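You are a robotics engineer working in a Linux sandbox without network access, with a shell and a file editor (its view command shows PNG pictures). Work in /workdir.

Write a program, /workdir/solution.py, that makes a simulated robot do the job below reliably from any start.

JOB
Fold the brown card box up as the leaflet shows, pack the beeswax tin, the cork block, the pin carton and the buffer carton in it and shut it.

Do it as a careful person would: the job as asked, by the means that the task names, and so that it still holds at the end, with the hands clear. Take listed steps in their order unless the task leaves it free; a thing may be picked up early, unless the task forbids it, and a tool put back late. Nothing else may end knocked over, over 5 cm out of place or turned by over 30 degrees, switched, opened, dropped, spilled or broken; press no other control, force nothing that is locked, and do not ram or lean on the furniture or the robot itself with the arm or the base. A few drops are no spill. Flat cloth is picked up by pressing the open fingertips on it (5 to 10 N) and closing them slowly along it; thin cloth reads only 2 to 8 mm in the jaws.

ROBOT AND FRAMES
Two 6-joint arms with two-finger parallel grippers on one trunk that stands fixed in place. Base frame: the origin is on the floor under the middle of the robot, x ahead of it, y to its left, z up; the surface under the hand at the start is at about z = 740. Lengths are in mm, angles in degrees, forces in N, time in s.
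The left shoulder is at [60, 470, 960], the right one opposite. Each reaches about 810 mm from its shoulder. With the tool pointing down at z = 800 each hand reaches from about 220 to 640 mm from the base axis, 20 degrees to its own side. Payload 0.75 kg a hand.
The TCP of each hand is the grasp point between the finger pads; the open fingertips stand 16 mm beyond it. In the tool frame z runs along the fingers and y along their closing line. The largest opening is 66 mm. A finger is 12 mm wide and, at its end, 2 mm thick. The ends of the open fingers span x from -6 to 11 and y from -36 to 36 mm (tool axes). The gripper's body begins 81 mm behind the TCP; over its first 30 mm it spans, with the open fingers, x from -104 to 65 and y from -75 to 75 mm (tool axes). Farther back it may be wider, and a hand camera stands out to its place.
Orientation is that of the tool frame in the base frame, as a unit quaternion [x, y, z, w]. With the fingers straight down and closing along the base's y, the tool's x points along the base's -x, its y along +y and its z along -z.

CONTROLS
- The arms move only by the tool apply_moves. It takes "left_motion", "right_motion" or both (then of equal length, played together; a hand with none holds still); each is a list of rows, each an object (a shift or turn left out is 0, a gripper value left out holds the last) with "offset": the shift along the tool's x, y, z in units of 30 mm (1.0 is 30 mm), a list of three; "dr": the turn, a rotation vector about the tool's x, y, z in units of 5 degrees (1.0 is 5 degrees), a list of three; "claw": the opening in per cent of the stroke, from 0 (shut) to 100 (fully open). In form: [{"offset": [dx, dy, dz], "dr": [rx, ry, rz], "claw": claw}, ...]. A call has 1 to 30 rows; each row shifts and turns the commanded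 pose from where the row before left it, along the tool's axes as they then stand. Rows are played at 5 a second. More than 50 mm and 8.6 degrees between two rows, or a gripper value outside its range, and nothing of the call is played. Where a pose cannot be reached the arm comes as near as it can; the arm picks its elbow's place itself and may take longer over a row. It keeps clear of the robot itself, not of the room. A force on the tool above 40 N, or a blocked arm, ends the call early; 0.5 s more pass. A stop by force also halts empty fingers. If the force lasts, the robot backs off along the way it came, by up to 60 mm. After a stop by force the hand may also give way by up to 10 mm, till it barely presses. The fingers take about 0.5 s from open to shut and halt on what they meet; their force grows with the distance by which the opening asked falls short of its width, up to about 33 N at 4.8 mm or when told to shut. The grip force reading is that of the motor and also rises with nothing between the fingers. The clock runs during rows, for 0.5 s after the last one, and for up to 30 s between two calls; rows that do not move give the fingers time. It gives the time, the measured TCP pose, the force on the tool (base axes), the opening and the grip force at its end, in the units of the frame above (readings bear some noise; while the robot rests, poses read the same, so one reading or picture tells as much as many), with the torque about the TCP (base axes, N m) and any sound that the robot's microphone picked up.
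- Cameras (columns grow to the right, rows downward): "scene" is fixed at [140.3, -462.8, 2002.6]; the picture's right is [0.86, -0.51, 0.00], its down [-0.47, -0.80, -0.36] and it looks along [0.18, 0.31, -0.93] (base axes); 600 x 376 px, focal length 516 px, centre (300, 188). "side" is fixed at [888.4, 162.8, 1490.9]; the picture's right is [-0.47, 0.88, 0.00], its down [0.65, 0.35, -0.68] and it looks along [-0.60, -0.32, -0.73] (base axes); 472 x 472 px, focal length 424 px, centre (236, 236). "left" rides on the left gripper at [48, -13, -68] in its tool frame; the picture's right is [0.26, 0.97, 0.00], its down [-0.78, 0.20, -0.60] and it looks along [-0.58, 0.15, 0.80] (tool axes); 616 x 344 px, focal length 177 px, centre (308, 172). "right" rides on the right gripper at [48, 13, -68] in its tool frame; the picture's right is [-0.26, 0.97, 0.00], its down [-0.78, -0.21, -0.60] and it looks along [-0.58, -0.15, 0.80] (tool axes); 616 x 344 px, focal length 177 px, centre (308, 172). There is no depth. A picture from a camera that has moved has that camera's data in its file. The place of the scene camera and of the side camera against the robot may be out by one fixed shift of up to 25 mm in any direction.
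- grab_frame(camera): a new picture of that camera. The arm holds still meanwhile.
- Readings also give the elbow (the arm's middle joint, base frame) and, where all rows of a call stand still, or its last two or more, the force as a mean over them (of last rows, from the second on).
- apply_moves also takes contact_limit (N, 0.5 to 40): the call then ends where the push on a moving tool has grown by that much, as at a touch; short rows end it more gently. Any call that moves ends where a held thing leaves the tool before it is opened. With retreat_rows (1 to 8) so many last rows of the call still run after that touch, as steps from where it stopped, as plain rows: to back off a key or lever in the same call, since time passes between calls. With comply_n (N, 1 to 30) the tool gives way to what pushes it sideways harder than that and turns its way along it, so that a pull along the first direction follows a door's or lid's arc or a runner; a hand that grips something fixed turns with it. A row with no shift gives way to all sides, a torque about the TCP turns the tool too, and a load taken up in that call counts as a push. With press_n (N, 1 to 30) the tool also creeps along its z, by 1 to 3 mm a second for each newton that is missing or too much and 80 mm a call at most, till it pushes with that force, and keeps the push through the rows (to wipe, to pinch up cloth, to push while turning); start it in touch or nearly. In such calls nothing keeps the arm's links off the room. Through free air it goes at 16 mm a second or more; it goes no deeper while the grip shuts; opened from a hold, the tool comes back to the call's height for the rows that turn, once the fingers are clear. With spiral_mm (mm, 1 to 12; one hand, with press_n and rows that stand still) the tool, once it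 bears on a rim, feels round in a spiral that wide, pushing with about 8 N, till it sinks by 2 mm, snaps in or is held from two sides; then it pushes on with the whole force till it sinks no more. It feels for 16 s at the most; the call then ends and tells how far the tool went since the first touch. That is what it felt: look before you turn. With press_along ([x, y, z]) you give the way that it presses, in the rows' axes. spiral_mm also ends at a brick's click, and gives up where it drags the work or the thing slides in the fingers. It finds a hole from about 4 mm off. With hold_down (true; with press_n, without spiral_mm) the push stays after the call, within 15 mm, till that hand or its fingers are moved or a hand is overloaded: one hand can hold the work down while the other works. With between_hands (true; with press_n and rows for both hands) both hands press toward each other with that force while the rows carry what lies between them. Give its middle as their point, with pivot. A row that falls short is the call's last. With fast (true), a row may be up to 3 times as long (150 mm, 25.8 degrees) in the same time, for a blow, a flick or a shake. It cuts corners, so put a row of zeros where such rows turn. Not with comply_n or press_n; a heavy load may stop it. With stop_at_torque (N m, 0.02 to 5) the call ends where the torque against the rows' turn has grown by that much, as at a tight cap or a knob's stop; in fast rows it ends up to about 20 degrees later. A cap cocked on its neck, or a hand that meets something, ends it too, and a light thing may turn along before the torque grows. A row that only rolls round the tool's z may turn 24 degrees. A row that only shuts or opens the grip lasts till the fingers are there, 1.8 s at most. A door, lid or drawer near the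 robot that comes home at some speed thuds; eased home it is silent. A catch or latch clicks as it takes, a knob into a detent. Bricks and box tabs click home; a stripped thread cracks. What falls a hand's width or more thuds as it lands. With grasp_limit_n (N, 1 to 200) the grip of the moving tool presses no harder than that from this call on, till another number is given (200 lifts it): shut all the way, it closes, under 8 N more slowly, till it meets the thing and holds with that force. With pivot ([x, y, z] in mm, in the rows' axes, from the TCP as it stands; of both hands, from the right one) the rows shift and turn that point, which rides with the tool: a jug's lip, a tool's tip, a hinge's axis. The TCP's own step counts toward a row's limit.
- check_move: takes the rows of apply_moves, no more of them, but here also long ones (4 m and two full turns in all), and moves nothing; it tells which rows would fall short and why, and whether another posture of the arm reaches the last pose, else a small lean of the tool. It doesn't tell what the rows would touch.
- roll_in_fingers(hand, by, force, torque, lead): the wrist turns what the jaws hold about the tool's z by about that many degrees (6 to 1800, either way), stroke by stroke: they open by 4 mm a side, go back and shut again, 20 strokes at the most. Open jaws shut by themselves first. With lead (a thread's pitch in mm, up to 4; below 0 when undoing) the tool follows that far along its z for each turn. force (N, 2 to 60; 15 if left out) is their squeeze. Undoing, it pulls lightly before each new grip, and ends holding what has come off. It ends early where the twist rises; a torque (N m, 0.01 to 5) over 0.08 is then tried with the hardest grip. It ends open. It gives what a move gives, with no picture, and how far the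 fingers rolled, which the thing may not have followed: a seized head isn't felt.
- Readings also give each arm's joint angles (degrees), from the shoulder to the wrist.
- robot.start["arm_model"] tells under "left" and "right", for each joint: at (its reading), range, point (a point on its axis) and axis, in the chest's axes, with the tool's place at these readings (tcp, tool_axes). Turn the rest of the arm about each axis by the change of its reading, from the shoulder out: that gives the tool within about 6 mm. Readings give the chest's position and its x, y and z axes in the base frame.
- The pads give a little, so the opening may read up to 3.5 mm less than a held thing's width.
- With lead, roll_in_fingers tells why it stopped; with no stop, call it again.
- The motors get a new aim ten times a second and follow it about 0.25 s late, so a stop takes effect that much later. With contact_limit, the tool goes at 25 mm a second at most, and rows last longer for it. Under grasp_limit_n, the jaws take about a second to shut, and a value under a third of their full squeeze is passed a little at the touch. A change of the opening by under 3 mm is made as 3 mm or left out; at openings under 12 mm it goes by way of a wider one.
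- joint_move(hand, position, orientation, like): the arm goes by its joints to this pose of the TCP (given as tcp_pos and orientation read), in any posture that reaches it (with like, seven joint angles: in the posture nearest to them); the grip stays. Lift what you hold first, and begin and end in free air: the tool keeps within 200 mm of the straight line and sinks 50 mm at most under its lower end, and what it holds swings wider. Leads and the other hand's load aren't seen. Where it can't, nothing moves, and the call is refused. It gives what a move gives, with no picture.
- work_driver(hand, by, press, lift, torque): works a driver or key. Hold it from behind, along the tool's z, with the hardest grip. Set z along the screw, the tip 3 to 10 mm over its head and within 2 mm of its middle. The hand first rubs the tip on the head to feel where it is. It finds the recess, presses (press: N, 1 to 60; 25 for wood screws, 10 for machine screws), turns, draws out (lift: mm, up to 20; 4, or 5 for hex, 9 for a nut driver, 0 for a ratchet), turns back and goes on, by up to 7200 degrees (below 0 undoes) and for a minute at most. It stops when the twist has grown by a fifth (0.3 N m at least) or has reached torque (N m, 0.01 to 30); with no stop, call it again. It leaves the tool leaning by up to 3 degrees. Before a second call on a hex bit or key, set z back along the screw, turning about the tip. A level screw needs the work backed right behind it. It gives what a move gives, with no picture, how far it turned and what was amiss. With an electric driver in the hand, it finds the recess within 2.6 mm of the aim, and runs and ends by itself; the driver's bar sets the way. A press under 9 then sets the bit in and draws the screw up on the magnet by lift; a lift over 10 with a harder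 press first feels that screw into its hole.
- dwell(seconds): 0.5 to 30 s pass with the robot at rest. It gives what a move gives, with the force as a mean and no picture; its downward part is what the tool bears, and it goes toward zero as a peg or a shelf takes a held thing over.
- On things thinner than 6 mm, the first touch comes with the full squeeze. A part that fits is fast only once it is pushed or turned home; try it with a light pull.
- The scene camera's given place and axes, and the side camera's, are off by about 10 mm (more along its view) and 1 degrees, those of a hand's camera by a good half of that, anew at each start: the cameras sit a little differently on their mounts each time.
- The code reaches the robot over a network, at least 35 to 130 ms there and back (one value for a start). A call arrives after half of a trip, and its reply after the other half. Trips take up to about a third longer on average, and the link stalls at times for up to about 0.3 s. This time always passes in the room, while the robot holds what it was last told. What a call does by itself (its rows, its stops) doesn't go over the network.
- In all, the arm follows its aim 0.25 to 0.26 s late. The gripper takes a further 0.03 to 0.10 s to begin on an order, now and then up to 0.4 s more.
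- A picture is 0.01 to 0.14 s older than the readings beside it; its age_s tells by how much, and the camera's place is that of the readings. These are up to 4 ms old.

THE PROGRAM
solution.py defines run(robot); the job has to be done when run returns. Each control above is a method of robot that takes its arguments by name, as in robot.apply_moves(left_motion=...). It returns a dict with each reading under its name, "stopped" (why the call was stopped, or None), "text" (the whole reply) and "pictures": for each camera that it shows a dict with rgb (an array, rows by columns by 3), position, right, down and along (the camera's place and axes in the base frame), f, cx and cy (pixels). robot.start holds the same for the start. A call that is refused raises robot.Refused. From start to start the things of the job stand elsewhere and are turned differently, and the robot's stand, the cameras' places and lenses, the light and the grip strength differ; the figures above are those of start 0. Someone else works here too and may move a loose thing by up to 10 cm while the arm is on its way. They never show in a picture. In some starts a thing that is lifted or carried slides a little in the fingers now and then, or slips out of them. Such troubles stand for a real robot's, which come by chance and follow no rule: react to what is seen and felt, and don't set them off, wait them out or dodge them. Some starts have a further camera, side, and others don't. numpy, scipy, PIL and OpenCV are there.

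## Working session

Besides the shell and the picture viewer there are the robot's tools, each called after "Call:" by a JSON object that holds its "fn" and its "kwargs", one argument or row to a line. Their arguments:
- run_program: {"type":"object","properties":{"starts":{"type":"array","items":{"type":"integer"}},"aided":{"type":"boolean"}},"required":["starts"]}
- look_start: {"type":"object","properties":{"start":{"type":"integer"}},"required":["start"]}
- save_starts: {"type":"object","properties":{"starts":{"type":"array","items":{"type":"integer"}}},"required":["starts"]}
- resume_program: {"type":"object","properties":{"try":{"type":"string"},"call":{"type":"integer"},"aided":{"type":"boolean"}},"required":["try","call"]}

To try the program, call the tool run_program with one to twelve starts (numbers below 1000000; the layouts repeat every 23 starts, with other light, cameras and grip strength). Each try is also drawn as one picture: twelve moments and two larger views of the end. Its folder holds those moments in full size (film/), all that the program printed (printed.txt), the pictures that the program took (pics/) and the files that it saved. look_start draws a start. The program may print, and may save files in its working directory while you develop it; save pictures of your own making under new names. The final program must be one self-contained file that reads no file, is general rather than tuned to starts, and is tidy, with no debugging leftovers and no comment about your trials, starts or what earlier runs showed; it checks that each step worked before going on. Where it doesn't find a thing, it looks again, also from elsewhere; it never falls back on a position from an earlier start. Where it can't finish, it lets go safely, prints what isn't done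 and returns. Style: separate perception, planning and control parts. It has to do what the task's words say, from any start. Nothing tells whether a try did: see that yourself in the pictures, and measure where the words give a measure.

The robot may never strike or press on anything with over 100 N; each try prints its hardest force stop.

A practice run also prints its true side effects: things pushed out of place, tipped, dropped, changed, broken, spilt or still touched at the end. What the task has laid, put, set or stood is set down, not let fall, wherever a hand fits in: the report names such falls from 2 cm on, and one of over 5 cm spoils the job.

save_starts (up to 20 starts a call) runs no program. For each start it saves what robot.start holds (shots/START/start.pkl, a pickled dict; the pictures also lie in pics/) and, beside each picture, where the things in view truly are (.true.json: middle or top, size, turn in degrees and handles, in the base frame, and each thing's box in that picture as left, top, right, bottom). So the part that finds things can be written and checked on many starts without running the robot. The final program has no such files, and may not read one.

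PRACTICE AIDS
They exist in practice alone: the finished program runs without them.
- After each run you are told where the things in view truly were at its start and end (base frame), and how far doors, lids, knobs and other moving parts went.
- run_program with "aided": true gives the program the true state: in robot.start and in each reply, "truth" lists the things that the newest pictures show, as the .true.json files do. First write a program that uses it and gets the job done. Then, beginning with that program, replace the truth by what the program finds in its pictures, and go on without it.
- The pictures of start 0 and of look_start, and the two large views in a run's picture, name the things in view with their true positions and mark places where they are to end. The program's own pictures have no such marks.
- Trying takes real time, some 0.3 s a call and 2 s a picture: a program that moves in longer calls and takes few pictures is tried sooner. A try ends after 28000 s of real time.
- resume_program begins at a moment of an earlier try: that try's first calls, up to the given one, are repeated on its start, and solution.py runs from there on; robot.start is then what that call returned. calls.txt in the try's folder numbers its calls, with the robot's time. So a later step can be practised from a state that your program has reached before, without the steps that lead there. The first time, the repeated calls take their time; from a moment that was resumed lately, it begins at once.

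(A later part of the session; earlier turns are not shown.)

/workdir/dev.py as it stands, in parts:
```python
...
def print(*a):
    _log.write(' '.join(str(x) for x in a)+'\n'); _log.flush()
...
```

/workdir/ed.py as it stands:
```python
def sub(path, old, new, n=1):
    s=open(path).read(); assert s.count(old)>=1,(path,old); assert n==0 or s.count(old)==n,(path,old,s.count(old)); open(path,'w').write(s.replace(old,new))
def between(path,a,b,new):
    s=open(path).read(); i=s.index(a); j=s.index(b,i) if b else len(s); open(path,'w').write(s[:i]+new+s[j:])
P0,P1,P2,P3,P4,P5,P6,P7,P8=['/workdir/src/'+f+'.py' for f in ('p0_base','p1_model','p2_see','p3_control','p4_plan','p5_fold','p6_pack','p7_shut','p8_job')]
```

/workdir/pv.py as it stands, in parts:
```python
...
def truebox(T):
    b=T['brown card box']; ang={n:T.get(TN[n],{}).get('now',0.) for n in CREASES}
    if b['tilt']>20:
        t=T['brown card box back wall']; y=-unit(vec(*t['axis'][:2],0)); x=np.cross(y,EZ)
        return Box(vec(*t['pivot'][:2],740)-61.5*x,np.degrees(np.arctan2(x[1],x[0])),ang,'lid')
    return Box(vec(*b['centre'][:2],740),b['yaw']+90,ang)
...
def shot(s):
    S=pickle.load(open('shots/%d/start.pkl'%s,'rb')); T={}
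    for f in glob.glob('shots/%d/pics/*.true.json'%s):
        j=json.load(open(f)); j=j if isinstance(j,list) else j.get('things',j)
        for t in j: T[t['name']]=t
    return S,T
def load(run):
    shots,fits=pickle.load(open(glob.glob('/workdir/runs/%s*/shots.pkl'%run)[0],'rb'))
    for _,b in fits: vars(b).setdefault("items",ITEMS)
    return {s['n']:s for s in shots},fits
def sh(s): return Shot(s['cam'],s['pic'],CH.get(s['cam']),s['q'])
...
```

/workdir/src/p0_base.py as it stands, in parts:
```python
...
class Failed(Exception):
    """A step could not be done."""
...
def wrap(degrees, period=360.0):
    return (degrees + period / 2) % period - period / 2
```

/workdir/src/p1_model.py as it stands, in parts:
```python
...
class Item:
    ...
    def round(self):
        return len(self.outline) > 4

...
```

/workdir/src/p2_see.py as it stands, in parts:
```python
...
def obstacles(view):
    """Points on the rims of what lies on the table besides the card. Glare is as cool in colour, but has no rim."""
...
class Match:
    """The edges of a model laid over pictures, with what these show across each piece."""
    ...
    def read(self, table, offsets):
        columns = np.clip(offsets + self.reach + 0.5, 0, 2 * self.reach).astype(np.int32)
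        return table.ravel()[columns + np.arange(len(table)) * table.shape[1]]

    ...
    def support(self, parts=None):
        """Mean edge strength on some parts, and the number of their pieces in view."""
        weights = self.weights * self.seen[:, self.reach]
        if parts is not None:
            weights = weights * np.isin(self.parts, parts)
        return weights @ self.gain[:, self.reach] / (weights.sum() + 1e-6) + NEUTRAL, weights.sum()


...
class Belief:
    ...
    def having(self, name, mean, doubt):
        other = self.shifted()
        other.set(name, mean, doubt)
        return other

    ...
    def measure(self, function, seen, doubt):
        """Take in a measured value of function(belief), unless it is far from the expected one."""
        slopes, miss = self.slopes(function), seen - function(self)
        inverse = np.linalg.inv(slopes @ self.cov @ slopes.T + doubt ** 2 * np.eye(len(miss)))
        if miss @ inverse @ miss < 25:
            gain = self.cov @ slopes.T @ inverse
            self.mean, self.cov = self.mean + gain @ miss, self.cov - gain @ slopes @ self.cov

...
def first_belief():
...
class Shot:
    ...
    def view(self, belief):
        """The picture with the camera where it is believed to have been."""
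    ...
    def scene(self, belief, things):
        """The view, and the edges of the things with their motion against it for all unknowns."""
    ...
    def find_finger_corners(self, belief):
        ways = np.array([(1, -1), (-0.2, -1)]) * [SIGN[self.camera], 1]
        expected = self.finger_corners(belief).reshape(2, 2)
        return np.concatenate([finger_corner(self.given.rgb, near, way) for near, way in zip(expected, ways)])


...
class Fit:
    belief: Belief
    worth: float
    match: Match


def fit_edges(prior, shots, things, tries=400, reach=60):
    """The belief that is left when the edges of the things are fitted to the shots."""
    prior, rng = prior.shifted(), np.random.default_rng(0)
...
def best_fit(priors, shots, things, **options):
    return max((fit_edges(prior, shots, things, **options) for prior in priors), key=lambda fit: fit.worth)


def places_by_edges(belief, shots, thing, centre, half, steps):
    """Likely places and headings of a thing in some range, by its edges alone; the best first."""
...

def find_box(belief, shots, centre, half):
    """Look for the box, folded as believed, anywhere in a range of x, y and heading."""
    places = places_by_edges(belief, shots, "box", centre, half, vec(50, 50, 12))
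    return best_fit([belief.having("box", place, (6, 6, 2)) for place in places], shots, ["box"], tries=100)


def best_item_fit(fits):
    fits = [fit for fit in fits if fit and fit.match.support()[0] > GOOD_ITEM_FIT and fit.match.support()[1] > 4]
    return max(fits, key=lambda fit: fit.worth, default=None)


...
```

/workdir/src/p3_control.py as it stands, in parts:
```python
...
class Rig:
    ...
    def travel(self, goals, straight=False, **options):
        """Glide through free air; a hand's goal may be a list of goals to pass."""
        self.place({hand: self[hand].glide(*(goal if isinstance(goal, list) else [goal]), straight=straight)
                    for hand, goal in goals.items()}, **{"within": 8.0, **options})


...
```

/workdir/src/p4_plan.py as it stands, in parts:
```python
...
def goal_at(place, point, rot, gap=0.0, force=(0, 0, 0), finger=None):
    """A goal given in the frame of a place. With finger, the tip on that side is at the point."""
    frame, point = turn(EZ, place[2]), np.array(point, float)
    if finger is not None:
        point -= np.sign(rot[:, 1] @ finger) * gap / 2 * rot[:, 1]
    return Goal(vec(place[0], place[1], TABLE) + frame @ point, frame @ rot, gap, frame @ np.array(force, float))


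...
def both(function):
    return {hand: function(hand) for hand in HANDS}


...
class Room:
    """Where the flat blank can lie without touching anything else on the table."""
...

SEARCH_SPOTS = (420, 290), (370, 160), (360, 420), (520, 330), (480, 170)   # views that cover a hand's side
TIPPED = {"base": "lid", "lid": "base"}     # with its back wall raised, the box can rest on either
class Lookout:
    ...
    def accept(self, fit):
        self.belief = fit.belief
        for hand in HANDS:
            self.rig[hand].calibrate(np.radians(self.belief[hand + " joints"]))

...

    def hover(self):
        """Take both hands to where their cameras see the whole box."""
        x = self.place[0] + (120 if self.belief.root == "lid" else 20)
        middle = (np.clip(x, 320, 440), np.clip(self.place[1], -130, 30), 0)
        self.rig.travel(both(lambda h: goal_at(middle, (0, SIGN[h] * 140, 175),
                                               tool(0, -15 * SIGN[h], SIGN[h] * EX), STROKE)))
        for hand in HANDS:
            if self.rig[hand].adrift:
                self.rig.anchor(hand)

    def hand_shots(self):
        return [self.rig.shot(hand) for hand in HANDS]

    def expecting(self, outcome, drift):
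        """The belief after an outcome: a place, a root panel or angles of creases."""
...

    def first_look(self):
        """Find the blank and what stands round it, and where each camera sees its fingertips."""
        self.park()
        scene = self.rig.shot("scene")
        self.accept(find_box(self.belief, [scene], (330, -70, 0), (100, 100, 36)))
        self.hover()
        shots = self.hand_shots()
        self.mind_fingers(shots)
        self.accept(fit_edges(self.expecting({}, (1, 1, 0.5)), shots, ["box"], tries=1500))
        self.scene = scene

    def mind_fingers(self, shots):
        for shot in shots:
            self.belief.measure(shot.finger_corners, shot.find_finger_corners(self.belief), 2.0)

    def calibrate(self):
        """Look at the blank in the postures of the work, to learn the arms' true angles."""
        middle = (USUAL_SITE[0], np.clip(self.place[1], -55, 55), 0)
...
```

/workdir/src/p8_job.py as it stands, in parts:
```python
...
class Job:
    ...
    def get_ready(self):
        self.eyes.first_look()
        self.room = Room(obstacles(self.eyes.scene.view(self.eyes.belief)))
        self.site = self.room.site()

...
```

View /workdir/v/a.png

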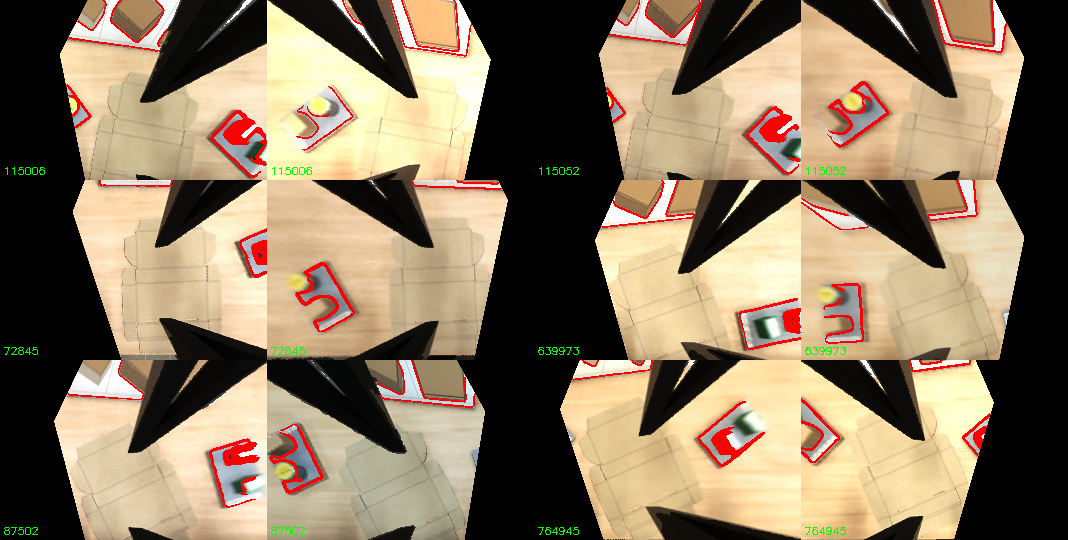

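```bash
cd /workdir; cat > t31.py <<'E'
from pv import *
from multiprocessing import Pool
def one(d):
    try: shots,fits=load(d[5:])
    except Exception: return
    ks=sorted(shots)[:3]
    if [shots[k]['cam'] for k in ks]!=['scene','left','right']: return
    l=int(d.split('start')[1])%23; tb=truebox(shot(l)[1]); tp=vec(*tb.origin[:2],wrap(tb.heading,180))
    S=[sh(shots[k]) for k in ks[1:]]; b=first_belief(); t=time.time()
    for s in S: b.measure(s.finger_corners,s.find_finger_corners(b),2.0)
    C=[places_by_edges(b,[s],'box',(330,-70,0),(100,100,36),vec(50,50,12))[:3] for s in S]; t1=time.time()-t
    F=[fit_edges(b.having('box',p,(12,12,3)),S,['box'],tries=500) for c in C for p in c]
    f=max(F,key=lambda f:f.worth)
    return '%s off %s sup %.2f %.2f | %s t %.1f %.1f'%(d[5:],f.belief['box']-tp,*[Match([s],4).support()[0] for s in f.match.scenes],' '.join('%.0f'%x.worth for x in F),t1,time.time()-t)
seen={}
for d in sorted(glob.glob('runs/*_start*'))[::-1]:
    if int(d[5:8])>=68 and glob.glob(d+'/shots.pkl') and glob.glob(d+'/pics/00[2-6]_scene.png'): seen.setdefault(int(d.split('start')[1]),d)
with Pool(2) as p:
    for r in p.imap(one,seen.values()):
        if r: print(r)
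E
OMP_NUM_THREADS=1 OPENBLAS_NUM_THREADS=1 python3 t31.py
```

```text
107_start115052 off [-3.2 -6.8  0.9] sup 0.63 0.62 | 83 82 82 79 14 67 t 6.8 7.7
107_start115051 off [4.6 1.5 0.2] sup 0.63 0.73 | 82 82 82 80 80 80 t 6.7 7.5
107_start115029 off [-3.6 -6.1  0.4] sup 0.56 0.60 | 73 72 73 71 -5 -5 t 6.5 7.5
107_start115028 off [ 3.8  2.  -0.2] sup 0.60 0.69 | 75 75 75 73 67 73 t 6.6 7.3
107_start115006 off [-3.1 -6.1  1.3] sup 0.65 0.63 | 84 84 85 82 82 83 t 6.9 7.8
107_start115005 off [3.3 2.1 0.1] sup 0.68 0.68 | 82 82 83 81 81 75 t 6.8 7.5
105_start878517 off [3.  3.9 0.6] sup 0.67 0.65 | 106 106 105 106 105 102 t 6.9 7.7
105_start87502 off [-4.  -3.4  0.2] sup 0.62 0.68 | 85 84 82 81 80 81 t 7.2 8.0
105_start807812 off [-3.6 -6.9  1.3] sup 0.65 0.67 | 85 85 85 83 83 71 t 7.1 8.1
105_start764945 off [ 1.2 -4.3  0.8] sup 0.59 0.58 | 83 82 81 83 84 84 t 6.9 7.7
105_start72845 off [ 1.1 -1.5 -0.4] sup 0.68 0.52 | 83 83 84 83 83 77 t 7.2 8.0
105_start653721 off [ 1.7 -1.4 -0. ] sup 0.62 0.62 | 93 92 84 91 91 91 t 7.8 8.6
105_start639973 off [ 1.  -0.6 -0.8] sup 0.54 0.53 | 65 65 65 65 65 65 t 7.1 7.9
105_start630400 off [2.5 3.1 0.1] sup 0.60 0.71 | 96 96 96 97 97 97 t 7.2 7.9
105_start56593 off [-0.2 -2.7  0.2] sup 0.62 0.61 | 80 80 80 76 75 17 t 7.0 8.0
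105_start129619 off [ 0.6 -1.4 -0.8] sup 0.68 0.67 | 107 106 104 106 107 106 t 6.9 7.7
105_start109255 off [3.1 1.  0.4] sup 0.63 0.69 | 79 79 79 76 76 76 t 7.1 7.9
105_start105380 off [ 1.5 -2.7  1.4] sup 0.64 0.58 | 95 95 95 95 95 94 t 7.1 7.9
103_start68 off [-7.   9.9 -0.6] sup 0.63 0.64 | 89 89 89 88 89 89 t 7.1 7.8
103_start460006 off [-3.  -5.4  0.4] sup 0.64 0.66 | 83 82 83 81 80 69 t 7.6 8.4
102_start4601 off [-1.8  2.2 -0.8] sup 0.56 0.63 | 67 68 67 67 67 66 t 7.6 8.3
096_start55 off [5.  3.4 0. ] sup 0.55 0.59 | 87 87 87 86 86 7 t 7.1 8.0
096_start46 off [-2.2  1.5 -0.6] sup 0.55 0.64 | 85 85 85 85 84 84 t 7.0 7.8
096_start42 off [-5.6  6.2 -1.9] sup 0.72 0.65 | 106 105 105 106 107 106 t 7.2 8.0
090_start45 off [ 1.3  3.3 -0.9] sup 0.57 0.56 | 79 79 79 77 78 78 t 7.0 7.8
090_start44 off [-2.1  1.3 -0.5] sup 0.65 0.70 | 95 95 95 95 95 94 t 7.1 8.0
088_start37 off [-0.1 -0.7 -0.5] sup 0.56 0.62 | 87 87 87 86 87 83 t 7.2 8.1
088_start36 off [ 0.5 -1.5 -0.1] sup 0.64 0.69 | 91 90 91 89 89 87 t 7.5 8.3
088_start35 off [ 2.4 -4.3  1. ] sup 0.62 0.60 | 90 90 91 90 90 90 t 7.6 8.4
088_start34 off [-0.4 -4.1  1.2] sup 0.61 0.60 | 89 90 88 90 90 88 t 8.0 8.8
088_start33 off [-3.3 -2.4  0.2] sup 0.69 0.63 | 88 87 86 85 86 -1 t 7.3 8.3
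088_start31 off [-5.8  6.9  0.9] sup 0.61 0.51 | 74 74 74 73 73 3 t 7.4 8.3
088_start29 off [-7.7 -7.6  0.6] sup 0.65 0.62 | 81 81 81 81 5 16 t 7.2 8.4
088_start23 off [-2.   2.4 -0.4] sup 0.61 0.63 | 86 86 87 87 87 86 t 7.5 8.3
087_start32 off [2.1 1.6 0.5] sup 0.62 0.61 | 93 93 93 93 92 7 t 8.5 9.8
087_start30 off [ 1.3  1.1 -0.1] sup 0.66 0.62 | 105 105 105 105 106 105 t 9.1 10.1
087_start28 off [2.8 2.9 0.1] sup 0.62 0.62 | 71 72 72 69 68 69 t 9.6 10.5
087_start27 off [-0.2 -1.5 -0.5] sup 0.58 0.52 | 76 76 76 76 75 74 t 8.9 9.9
085_start26 off [ 3.2 -1.6 -0.1] sup 0.63 0.70 | 106 106 107 107 107 106 t 8.9 10.0
085_start25 off [ 2.8 -3.8  0.9] sup 0.60 0.60 | 96 95 95 95 95 95 t 8.6 9.6
085_start24 off [ 2.1  4.5 -1.3] sup 0.65 0.56 | 70 70 69 71 71 70 t 9.9 10.9
079_start8 off [-0.8  1.5  0.9] sup 0.51 0.56 | 68 68 68 67 67 3 t 9.8 11.1
079_start4 off [-0.5 -1.6 -0.2] sup 0.62 0.52 | 80 80 81 80 79 80 t 9.9 10.9
079_start22 off [ 2.8  4.3 -1.4] sup 0.56 0.65 | 87 86 86 86 86 84 t 9.6 10.7
079_start11 off [-0.4 -4.4  1.2] sup 0.62 0.64 | 99 100 10 101 101 102 t 10.1 11.3
078_start13 off [ 0.7 -2.5 -0. ] sup 0.64 0.63 | 89 86 89 87 87 1 t 10.8 12.1
078_start0 off [-3.6  1.5 -0.3] sup 0.65 0.69 | 103 103 103 103 102 12 t 10.2 11.4
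069_start18 off [ 2.  -1.  -1.6] sup 0.66 0.67 | 105 104 97 106 106 106 t 10.7 11.9
```

```bash
cd /workdir; cat > t32.py <<'E'
from pv import *
from multiprocessing import Pool
def new(belief, shots, centre, half):
    places = [place for shot in shots for place in places_by_edges(belief, [shot], "box", centre, half, vec(50, 50, 12))[:3]]
    return best_fit([belief.having("box", place, (10, 10, 3)) for place in places], shots, ["box"], tries=300)
def one(a):
    d,i=a; shots,fits=load(d[5:]); rng=np.random.default_rng(i)
    ns=[int(l.split('@')[1].split()[0]) for l in open(d+'/log.txt') if l.startswith('== ') and '@' in l]
    n=ns[i]; b=[x for k,x in fits if k==n][-1]; S=[sh(shots[k]) for k in (n-1,n)]
    c=b['box']+rng.uniform(-1,1,3)*(80,80,15); o=[]
    for fn in (find_box,new):
        f=fn(b,S,c,(100,100,24)); o.append('%s %.2f'%('ok ' if abs(f.belief['box']-b['box']).max()<4 else 'BAD',f.match.support()[0]))
    return '%s %d %s'%(d[9:],i,o)
ds=[d for d in sorted(glob.glob('runs/105_start*')) if 'DONE' in open(d+'/log.txt').read()]
with Pool(2) as p:
    for r in p.imap(one,[(ds[(3*i+k)%len(ds)],i) for i in (3,5,7,9,11,12,13,14,15,17,19,20) for k in range(2)]): print(r)
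E
OMP_NUM_THREADS=1 OPENBLAS_NUM_THREADS=1 python3 t32.py
```

```text
start878517 3 ['ok  0.69', 'ok  0.69']
start105380 3 ['ok  0.69', 'ok  0.69']
start653721 5 ['ok  0.65', 'ok  0.65']
start764945 5 ['ok  0.68', 'ok  0.68']
start109255 7 ['ok  0.67', 'ok  0.67']
start129619 7 ['ok  0.70', 'ok  0.70']
start807812 9 ['ok  0.73', 'ok  0.73']
start87502 9 ['ok  0.73', 'ok  0.73']
start56593 11 ['ok  0.69', 'ok  0.69']
start630400 11 ['ok  0.75', 'ok  0.75']
start764945 12 ['ok  0.69', 'ok  0.69']
start807812 12 ['ok  0.71', 'ok  0.71']
start878517 13 ['ok  0.76', 'ok  0.76']
start105380 13 ['ok  0.73', 'ok  0.72']
start129619 14 ['ok  0.75', 'ok  0.75']
start56593 14 ['ok  0.68', 'ok  0.68']
start653721 15 ['ok  0.69', 'ok  0.69']
start764945 15 ['ok  0.69', 'ok  0.69']
start109255 17 ['ok  0.72', 'ok  0.72']
start129619 17 ['ok  0.75', 'ok  0.75']
start807812 19 ['ok  0.72', 'ok  0.72']
start87502 19 ['ok  0.72', 'ok  0.72']
start105380 20 ['ok  0.74', 'ok  0.74']
start109255 20 ['ok  0.72', 'ok  0.72']
```

```bash
cd /workdir; python3 - <<'E'
from pv import *
for l in list(range(23))+[700304,700102]:
    S,T=shot(l); print(l,*[np.round(S[h+'_tcp_pos']).astype(int) for h in HANDS],*[np.round(Rotation.from_quat(S[h+'_orientation']).as_matrix()[:,1],1) for h in HANDS],S['chest position'])
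E
```

```text
0 [ 282   59 1050] [ 398 -281  968] [0. 1. 0.] [-0.  1. -0.] [-0.2, 0.1, 960.1]
1 [350  34 988] [ 422 -332 1020] [0. 1. 0.] [-0.  1. -0.] [-0.0, -0.1, 960.0]
2 [ 333  116 1019] [ 369 -195 1028] [0. 1. 0.] [-0.  1. -0.] [0.0, -0.0, 959.9]
3 [ 280   71 1047] [ 437 -347  974] [0. 1. 0.] [-0.  1. -0.] [-0.1, 0.1, 960.0]
4 [351 -10 978] [ 392 -319 1055] [0. 1. 0.] [-0.  1. -0.] [-0.0, 0.1, 959.9]
5 [ 285   44 1049] [ 406 -295 1010] [0. 1. 0.] [-0.  1. -0.] [0.2, 0.1, 960.2]
6 [350  36 967] [ 318 -314 1074] [0. 1. 0.] [-0.  1. -0.] [-0.2, 0.0, 959.8]
7 [ 345   71 1037] [ 368 -198 1006] [0. 1. 0.] [-0.  1. -0.] [0.0, 0.1, 960.0]
8 [380 173 981] [ 389 -149  946] [0. 1. 0.] [-0.  1. -0.] [0.2, 0.0, 960.1]
9 [ 346   68 1028] [ 355 -221 1058] [0. 1. 0.] [-0.  1. -0.] [0.0, -0.0, 960.0]
10 [345  69 973] [ 408 -245 1024] [0. 1. 0.] [-0.  1. -0.] [-0.1, 0.2, 959.9]
11 [351 226 981] [ 392 -140  968] [0. 1. 0.] [-0.  1. -0.] [-0.1, 0.0, 960.1]
12 [ 276   87 1056] [ 371 -189  981] [0. 1. 0.] [-0.  1. -0.] [0.0, 0.0, 960.2]
13 [ 286   37 1044] [ 331 -345 1074] [0. 1. 0.] [-0.  1. -0.] [0.0, 0.1, 959.8]
14 [349  48 981] [ 399 -374 1024] [0. 1. 0.] [-0.  1. -0.] [0.2, 0.2, 959.8]
15 [ 348   57 1031] [ 449 -392  998] [0. 1. 0.] [-0.  1. -0.] [0.1, -0.0, 960.0]
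16 [ 287   28 1070] [ 353 -222 1057] [0. 1. 0.] [-0.  1. -0.] [-0.0, 0.0, 959.8]
17 [ 334  116 1014] [ 369 -194  988] [0. 1. 0.] [-0.  1. -0.] [-0.1, 0.1, 960.0]
18 [ 342   88 1022] [ 354 -222 1046] [0. 1. 0.] [-0.  1. -0.] [-0.3, 0.1, 960.0]
19 [ 333  118 1009] [ 319 -151 1023] [0. 1. 0.] [-0.  1. -0.] [-0.1, 0.1, 959.9]
20 [391 142 946] [ 337 -103 1042] [0. 1. 0.] [-0.  1. -0.] [0.1, -0.0, 960.1]
21 [ 346   68 1018] [ 393 -291 1019] [0. 1. 0.] [-0.  1. -0.] [-0.0, 0.0, 960.0]
22 [ 367  199 1024] [281 -66 946] [0. 1. 0.] [-0.  1. -0.] [-0.1, -0.0, 960.0]
700304 [ 287   26 1050] [ 398 -368 1077] [0. 1. 0.] [-0.  1. -0.] [-0.1, -0.0, 960.0]
700102 [341  87 996] [ 307 -175 1058] [0. 1. 0.] [-0.  1. -0.] [-0.2, -0.0, 960.1]
```

```bash
cd /workdir; python3 - <<'E'
from ed import *
between(P2,'def find_box(','def best_item_fit','''def find_box(belief, shots, centre, half):
    """Look for the box, folded as believed, anywhere in a range of x, y and heading."""
    places = [place for shot in shots
              for place in places_by_edges(belief, [shot], "box", centre, half, vec(50, 50, 12))[:3]]
    return best_fit([belief.having("box", place, (10, 10, 3)) for place in places], shots, ["box"], tries=300)


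''')
sub(P2,'''    worth: float
    match: Match
''','''    worth: float
    match: Match

    def holds_in_each_picture(self):
        return all(Match([scene], self.match.reach).support()[0] > GOOD_FIT for scene in self.match.scenes)
''')
sub(P4,'''SEARCH_SPOTS =''','''FIRST_VIEWS = (435, -50), (335, -60), (380, -120), (380, 10)                # for the blank and what stands round it
SEARCH_SPOTS =''')
between(P4,'    def hover(self):','        self.rig.travel(both(lambda h: goal_at(middle, (0, SIGN[h] * 140','''    def hover(self, over=None):
        """Take both hands to where their cameras see the whole box, or over some other place."""
        x = self.place[0] + (120 if self.belief.root == "lid" else 20)
        middle = (*(over or np.clip((x, self.place[1]), (320, -130), (440, 30))), 0)
''')
between(P4,'    def first_look(self):','    def mind_fingers','''    def first_look(self):
        """Look for the blank till a second view bears the first out. Gives the rims of what stands round it."""
        taken = []
        for place in FIRST_VIEWS:
            self.hover(place)
            shots = self.hand_shots()
            taken += shots
            fit = fit_edges(self.expecting({}, (1, 1, 0.5)), shots, ["box"]) if taken != shots else None
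            if fit and fit.holds_in_each_picture():
                self.accept(fit)
                return np.vstack([obstacles(shot.view(self.belief)) for shot in taken])
            self.belief = first_belief()
            self.mind_fingers(shots)
            self.accept(find_box(self.belief, shots, (330, -70, 0), (100, 100, 36)))
        raise Failed("the blank cannot be made out")

''')
sub(P8,'''        self.eyes.first_look()
        self.room = Room(obstacles(self.eyes.scene.view(self.eyes.belief)))
''','''        self.room = Room(self.eyes.first_look())
''')
E
grep -n "scene\b" src/p[4-8]*.py; ./R "upto=1,extra=keep" "def keep(job): pickle.dump((job.room.tree.data,job.site,job.eyes.belief),open('room.pkl','wb'))"
```

```text
src/p4_plan.py:111:        """Take both arms out of the scene camera's view."""
src/p4_plan.py:187:            self.belief = widely([self.rig.shot("scene")]).belief
```

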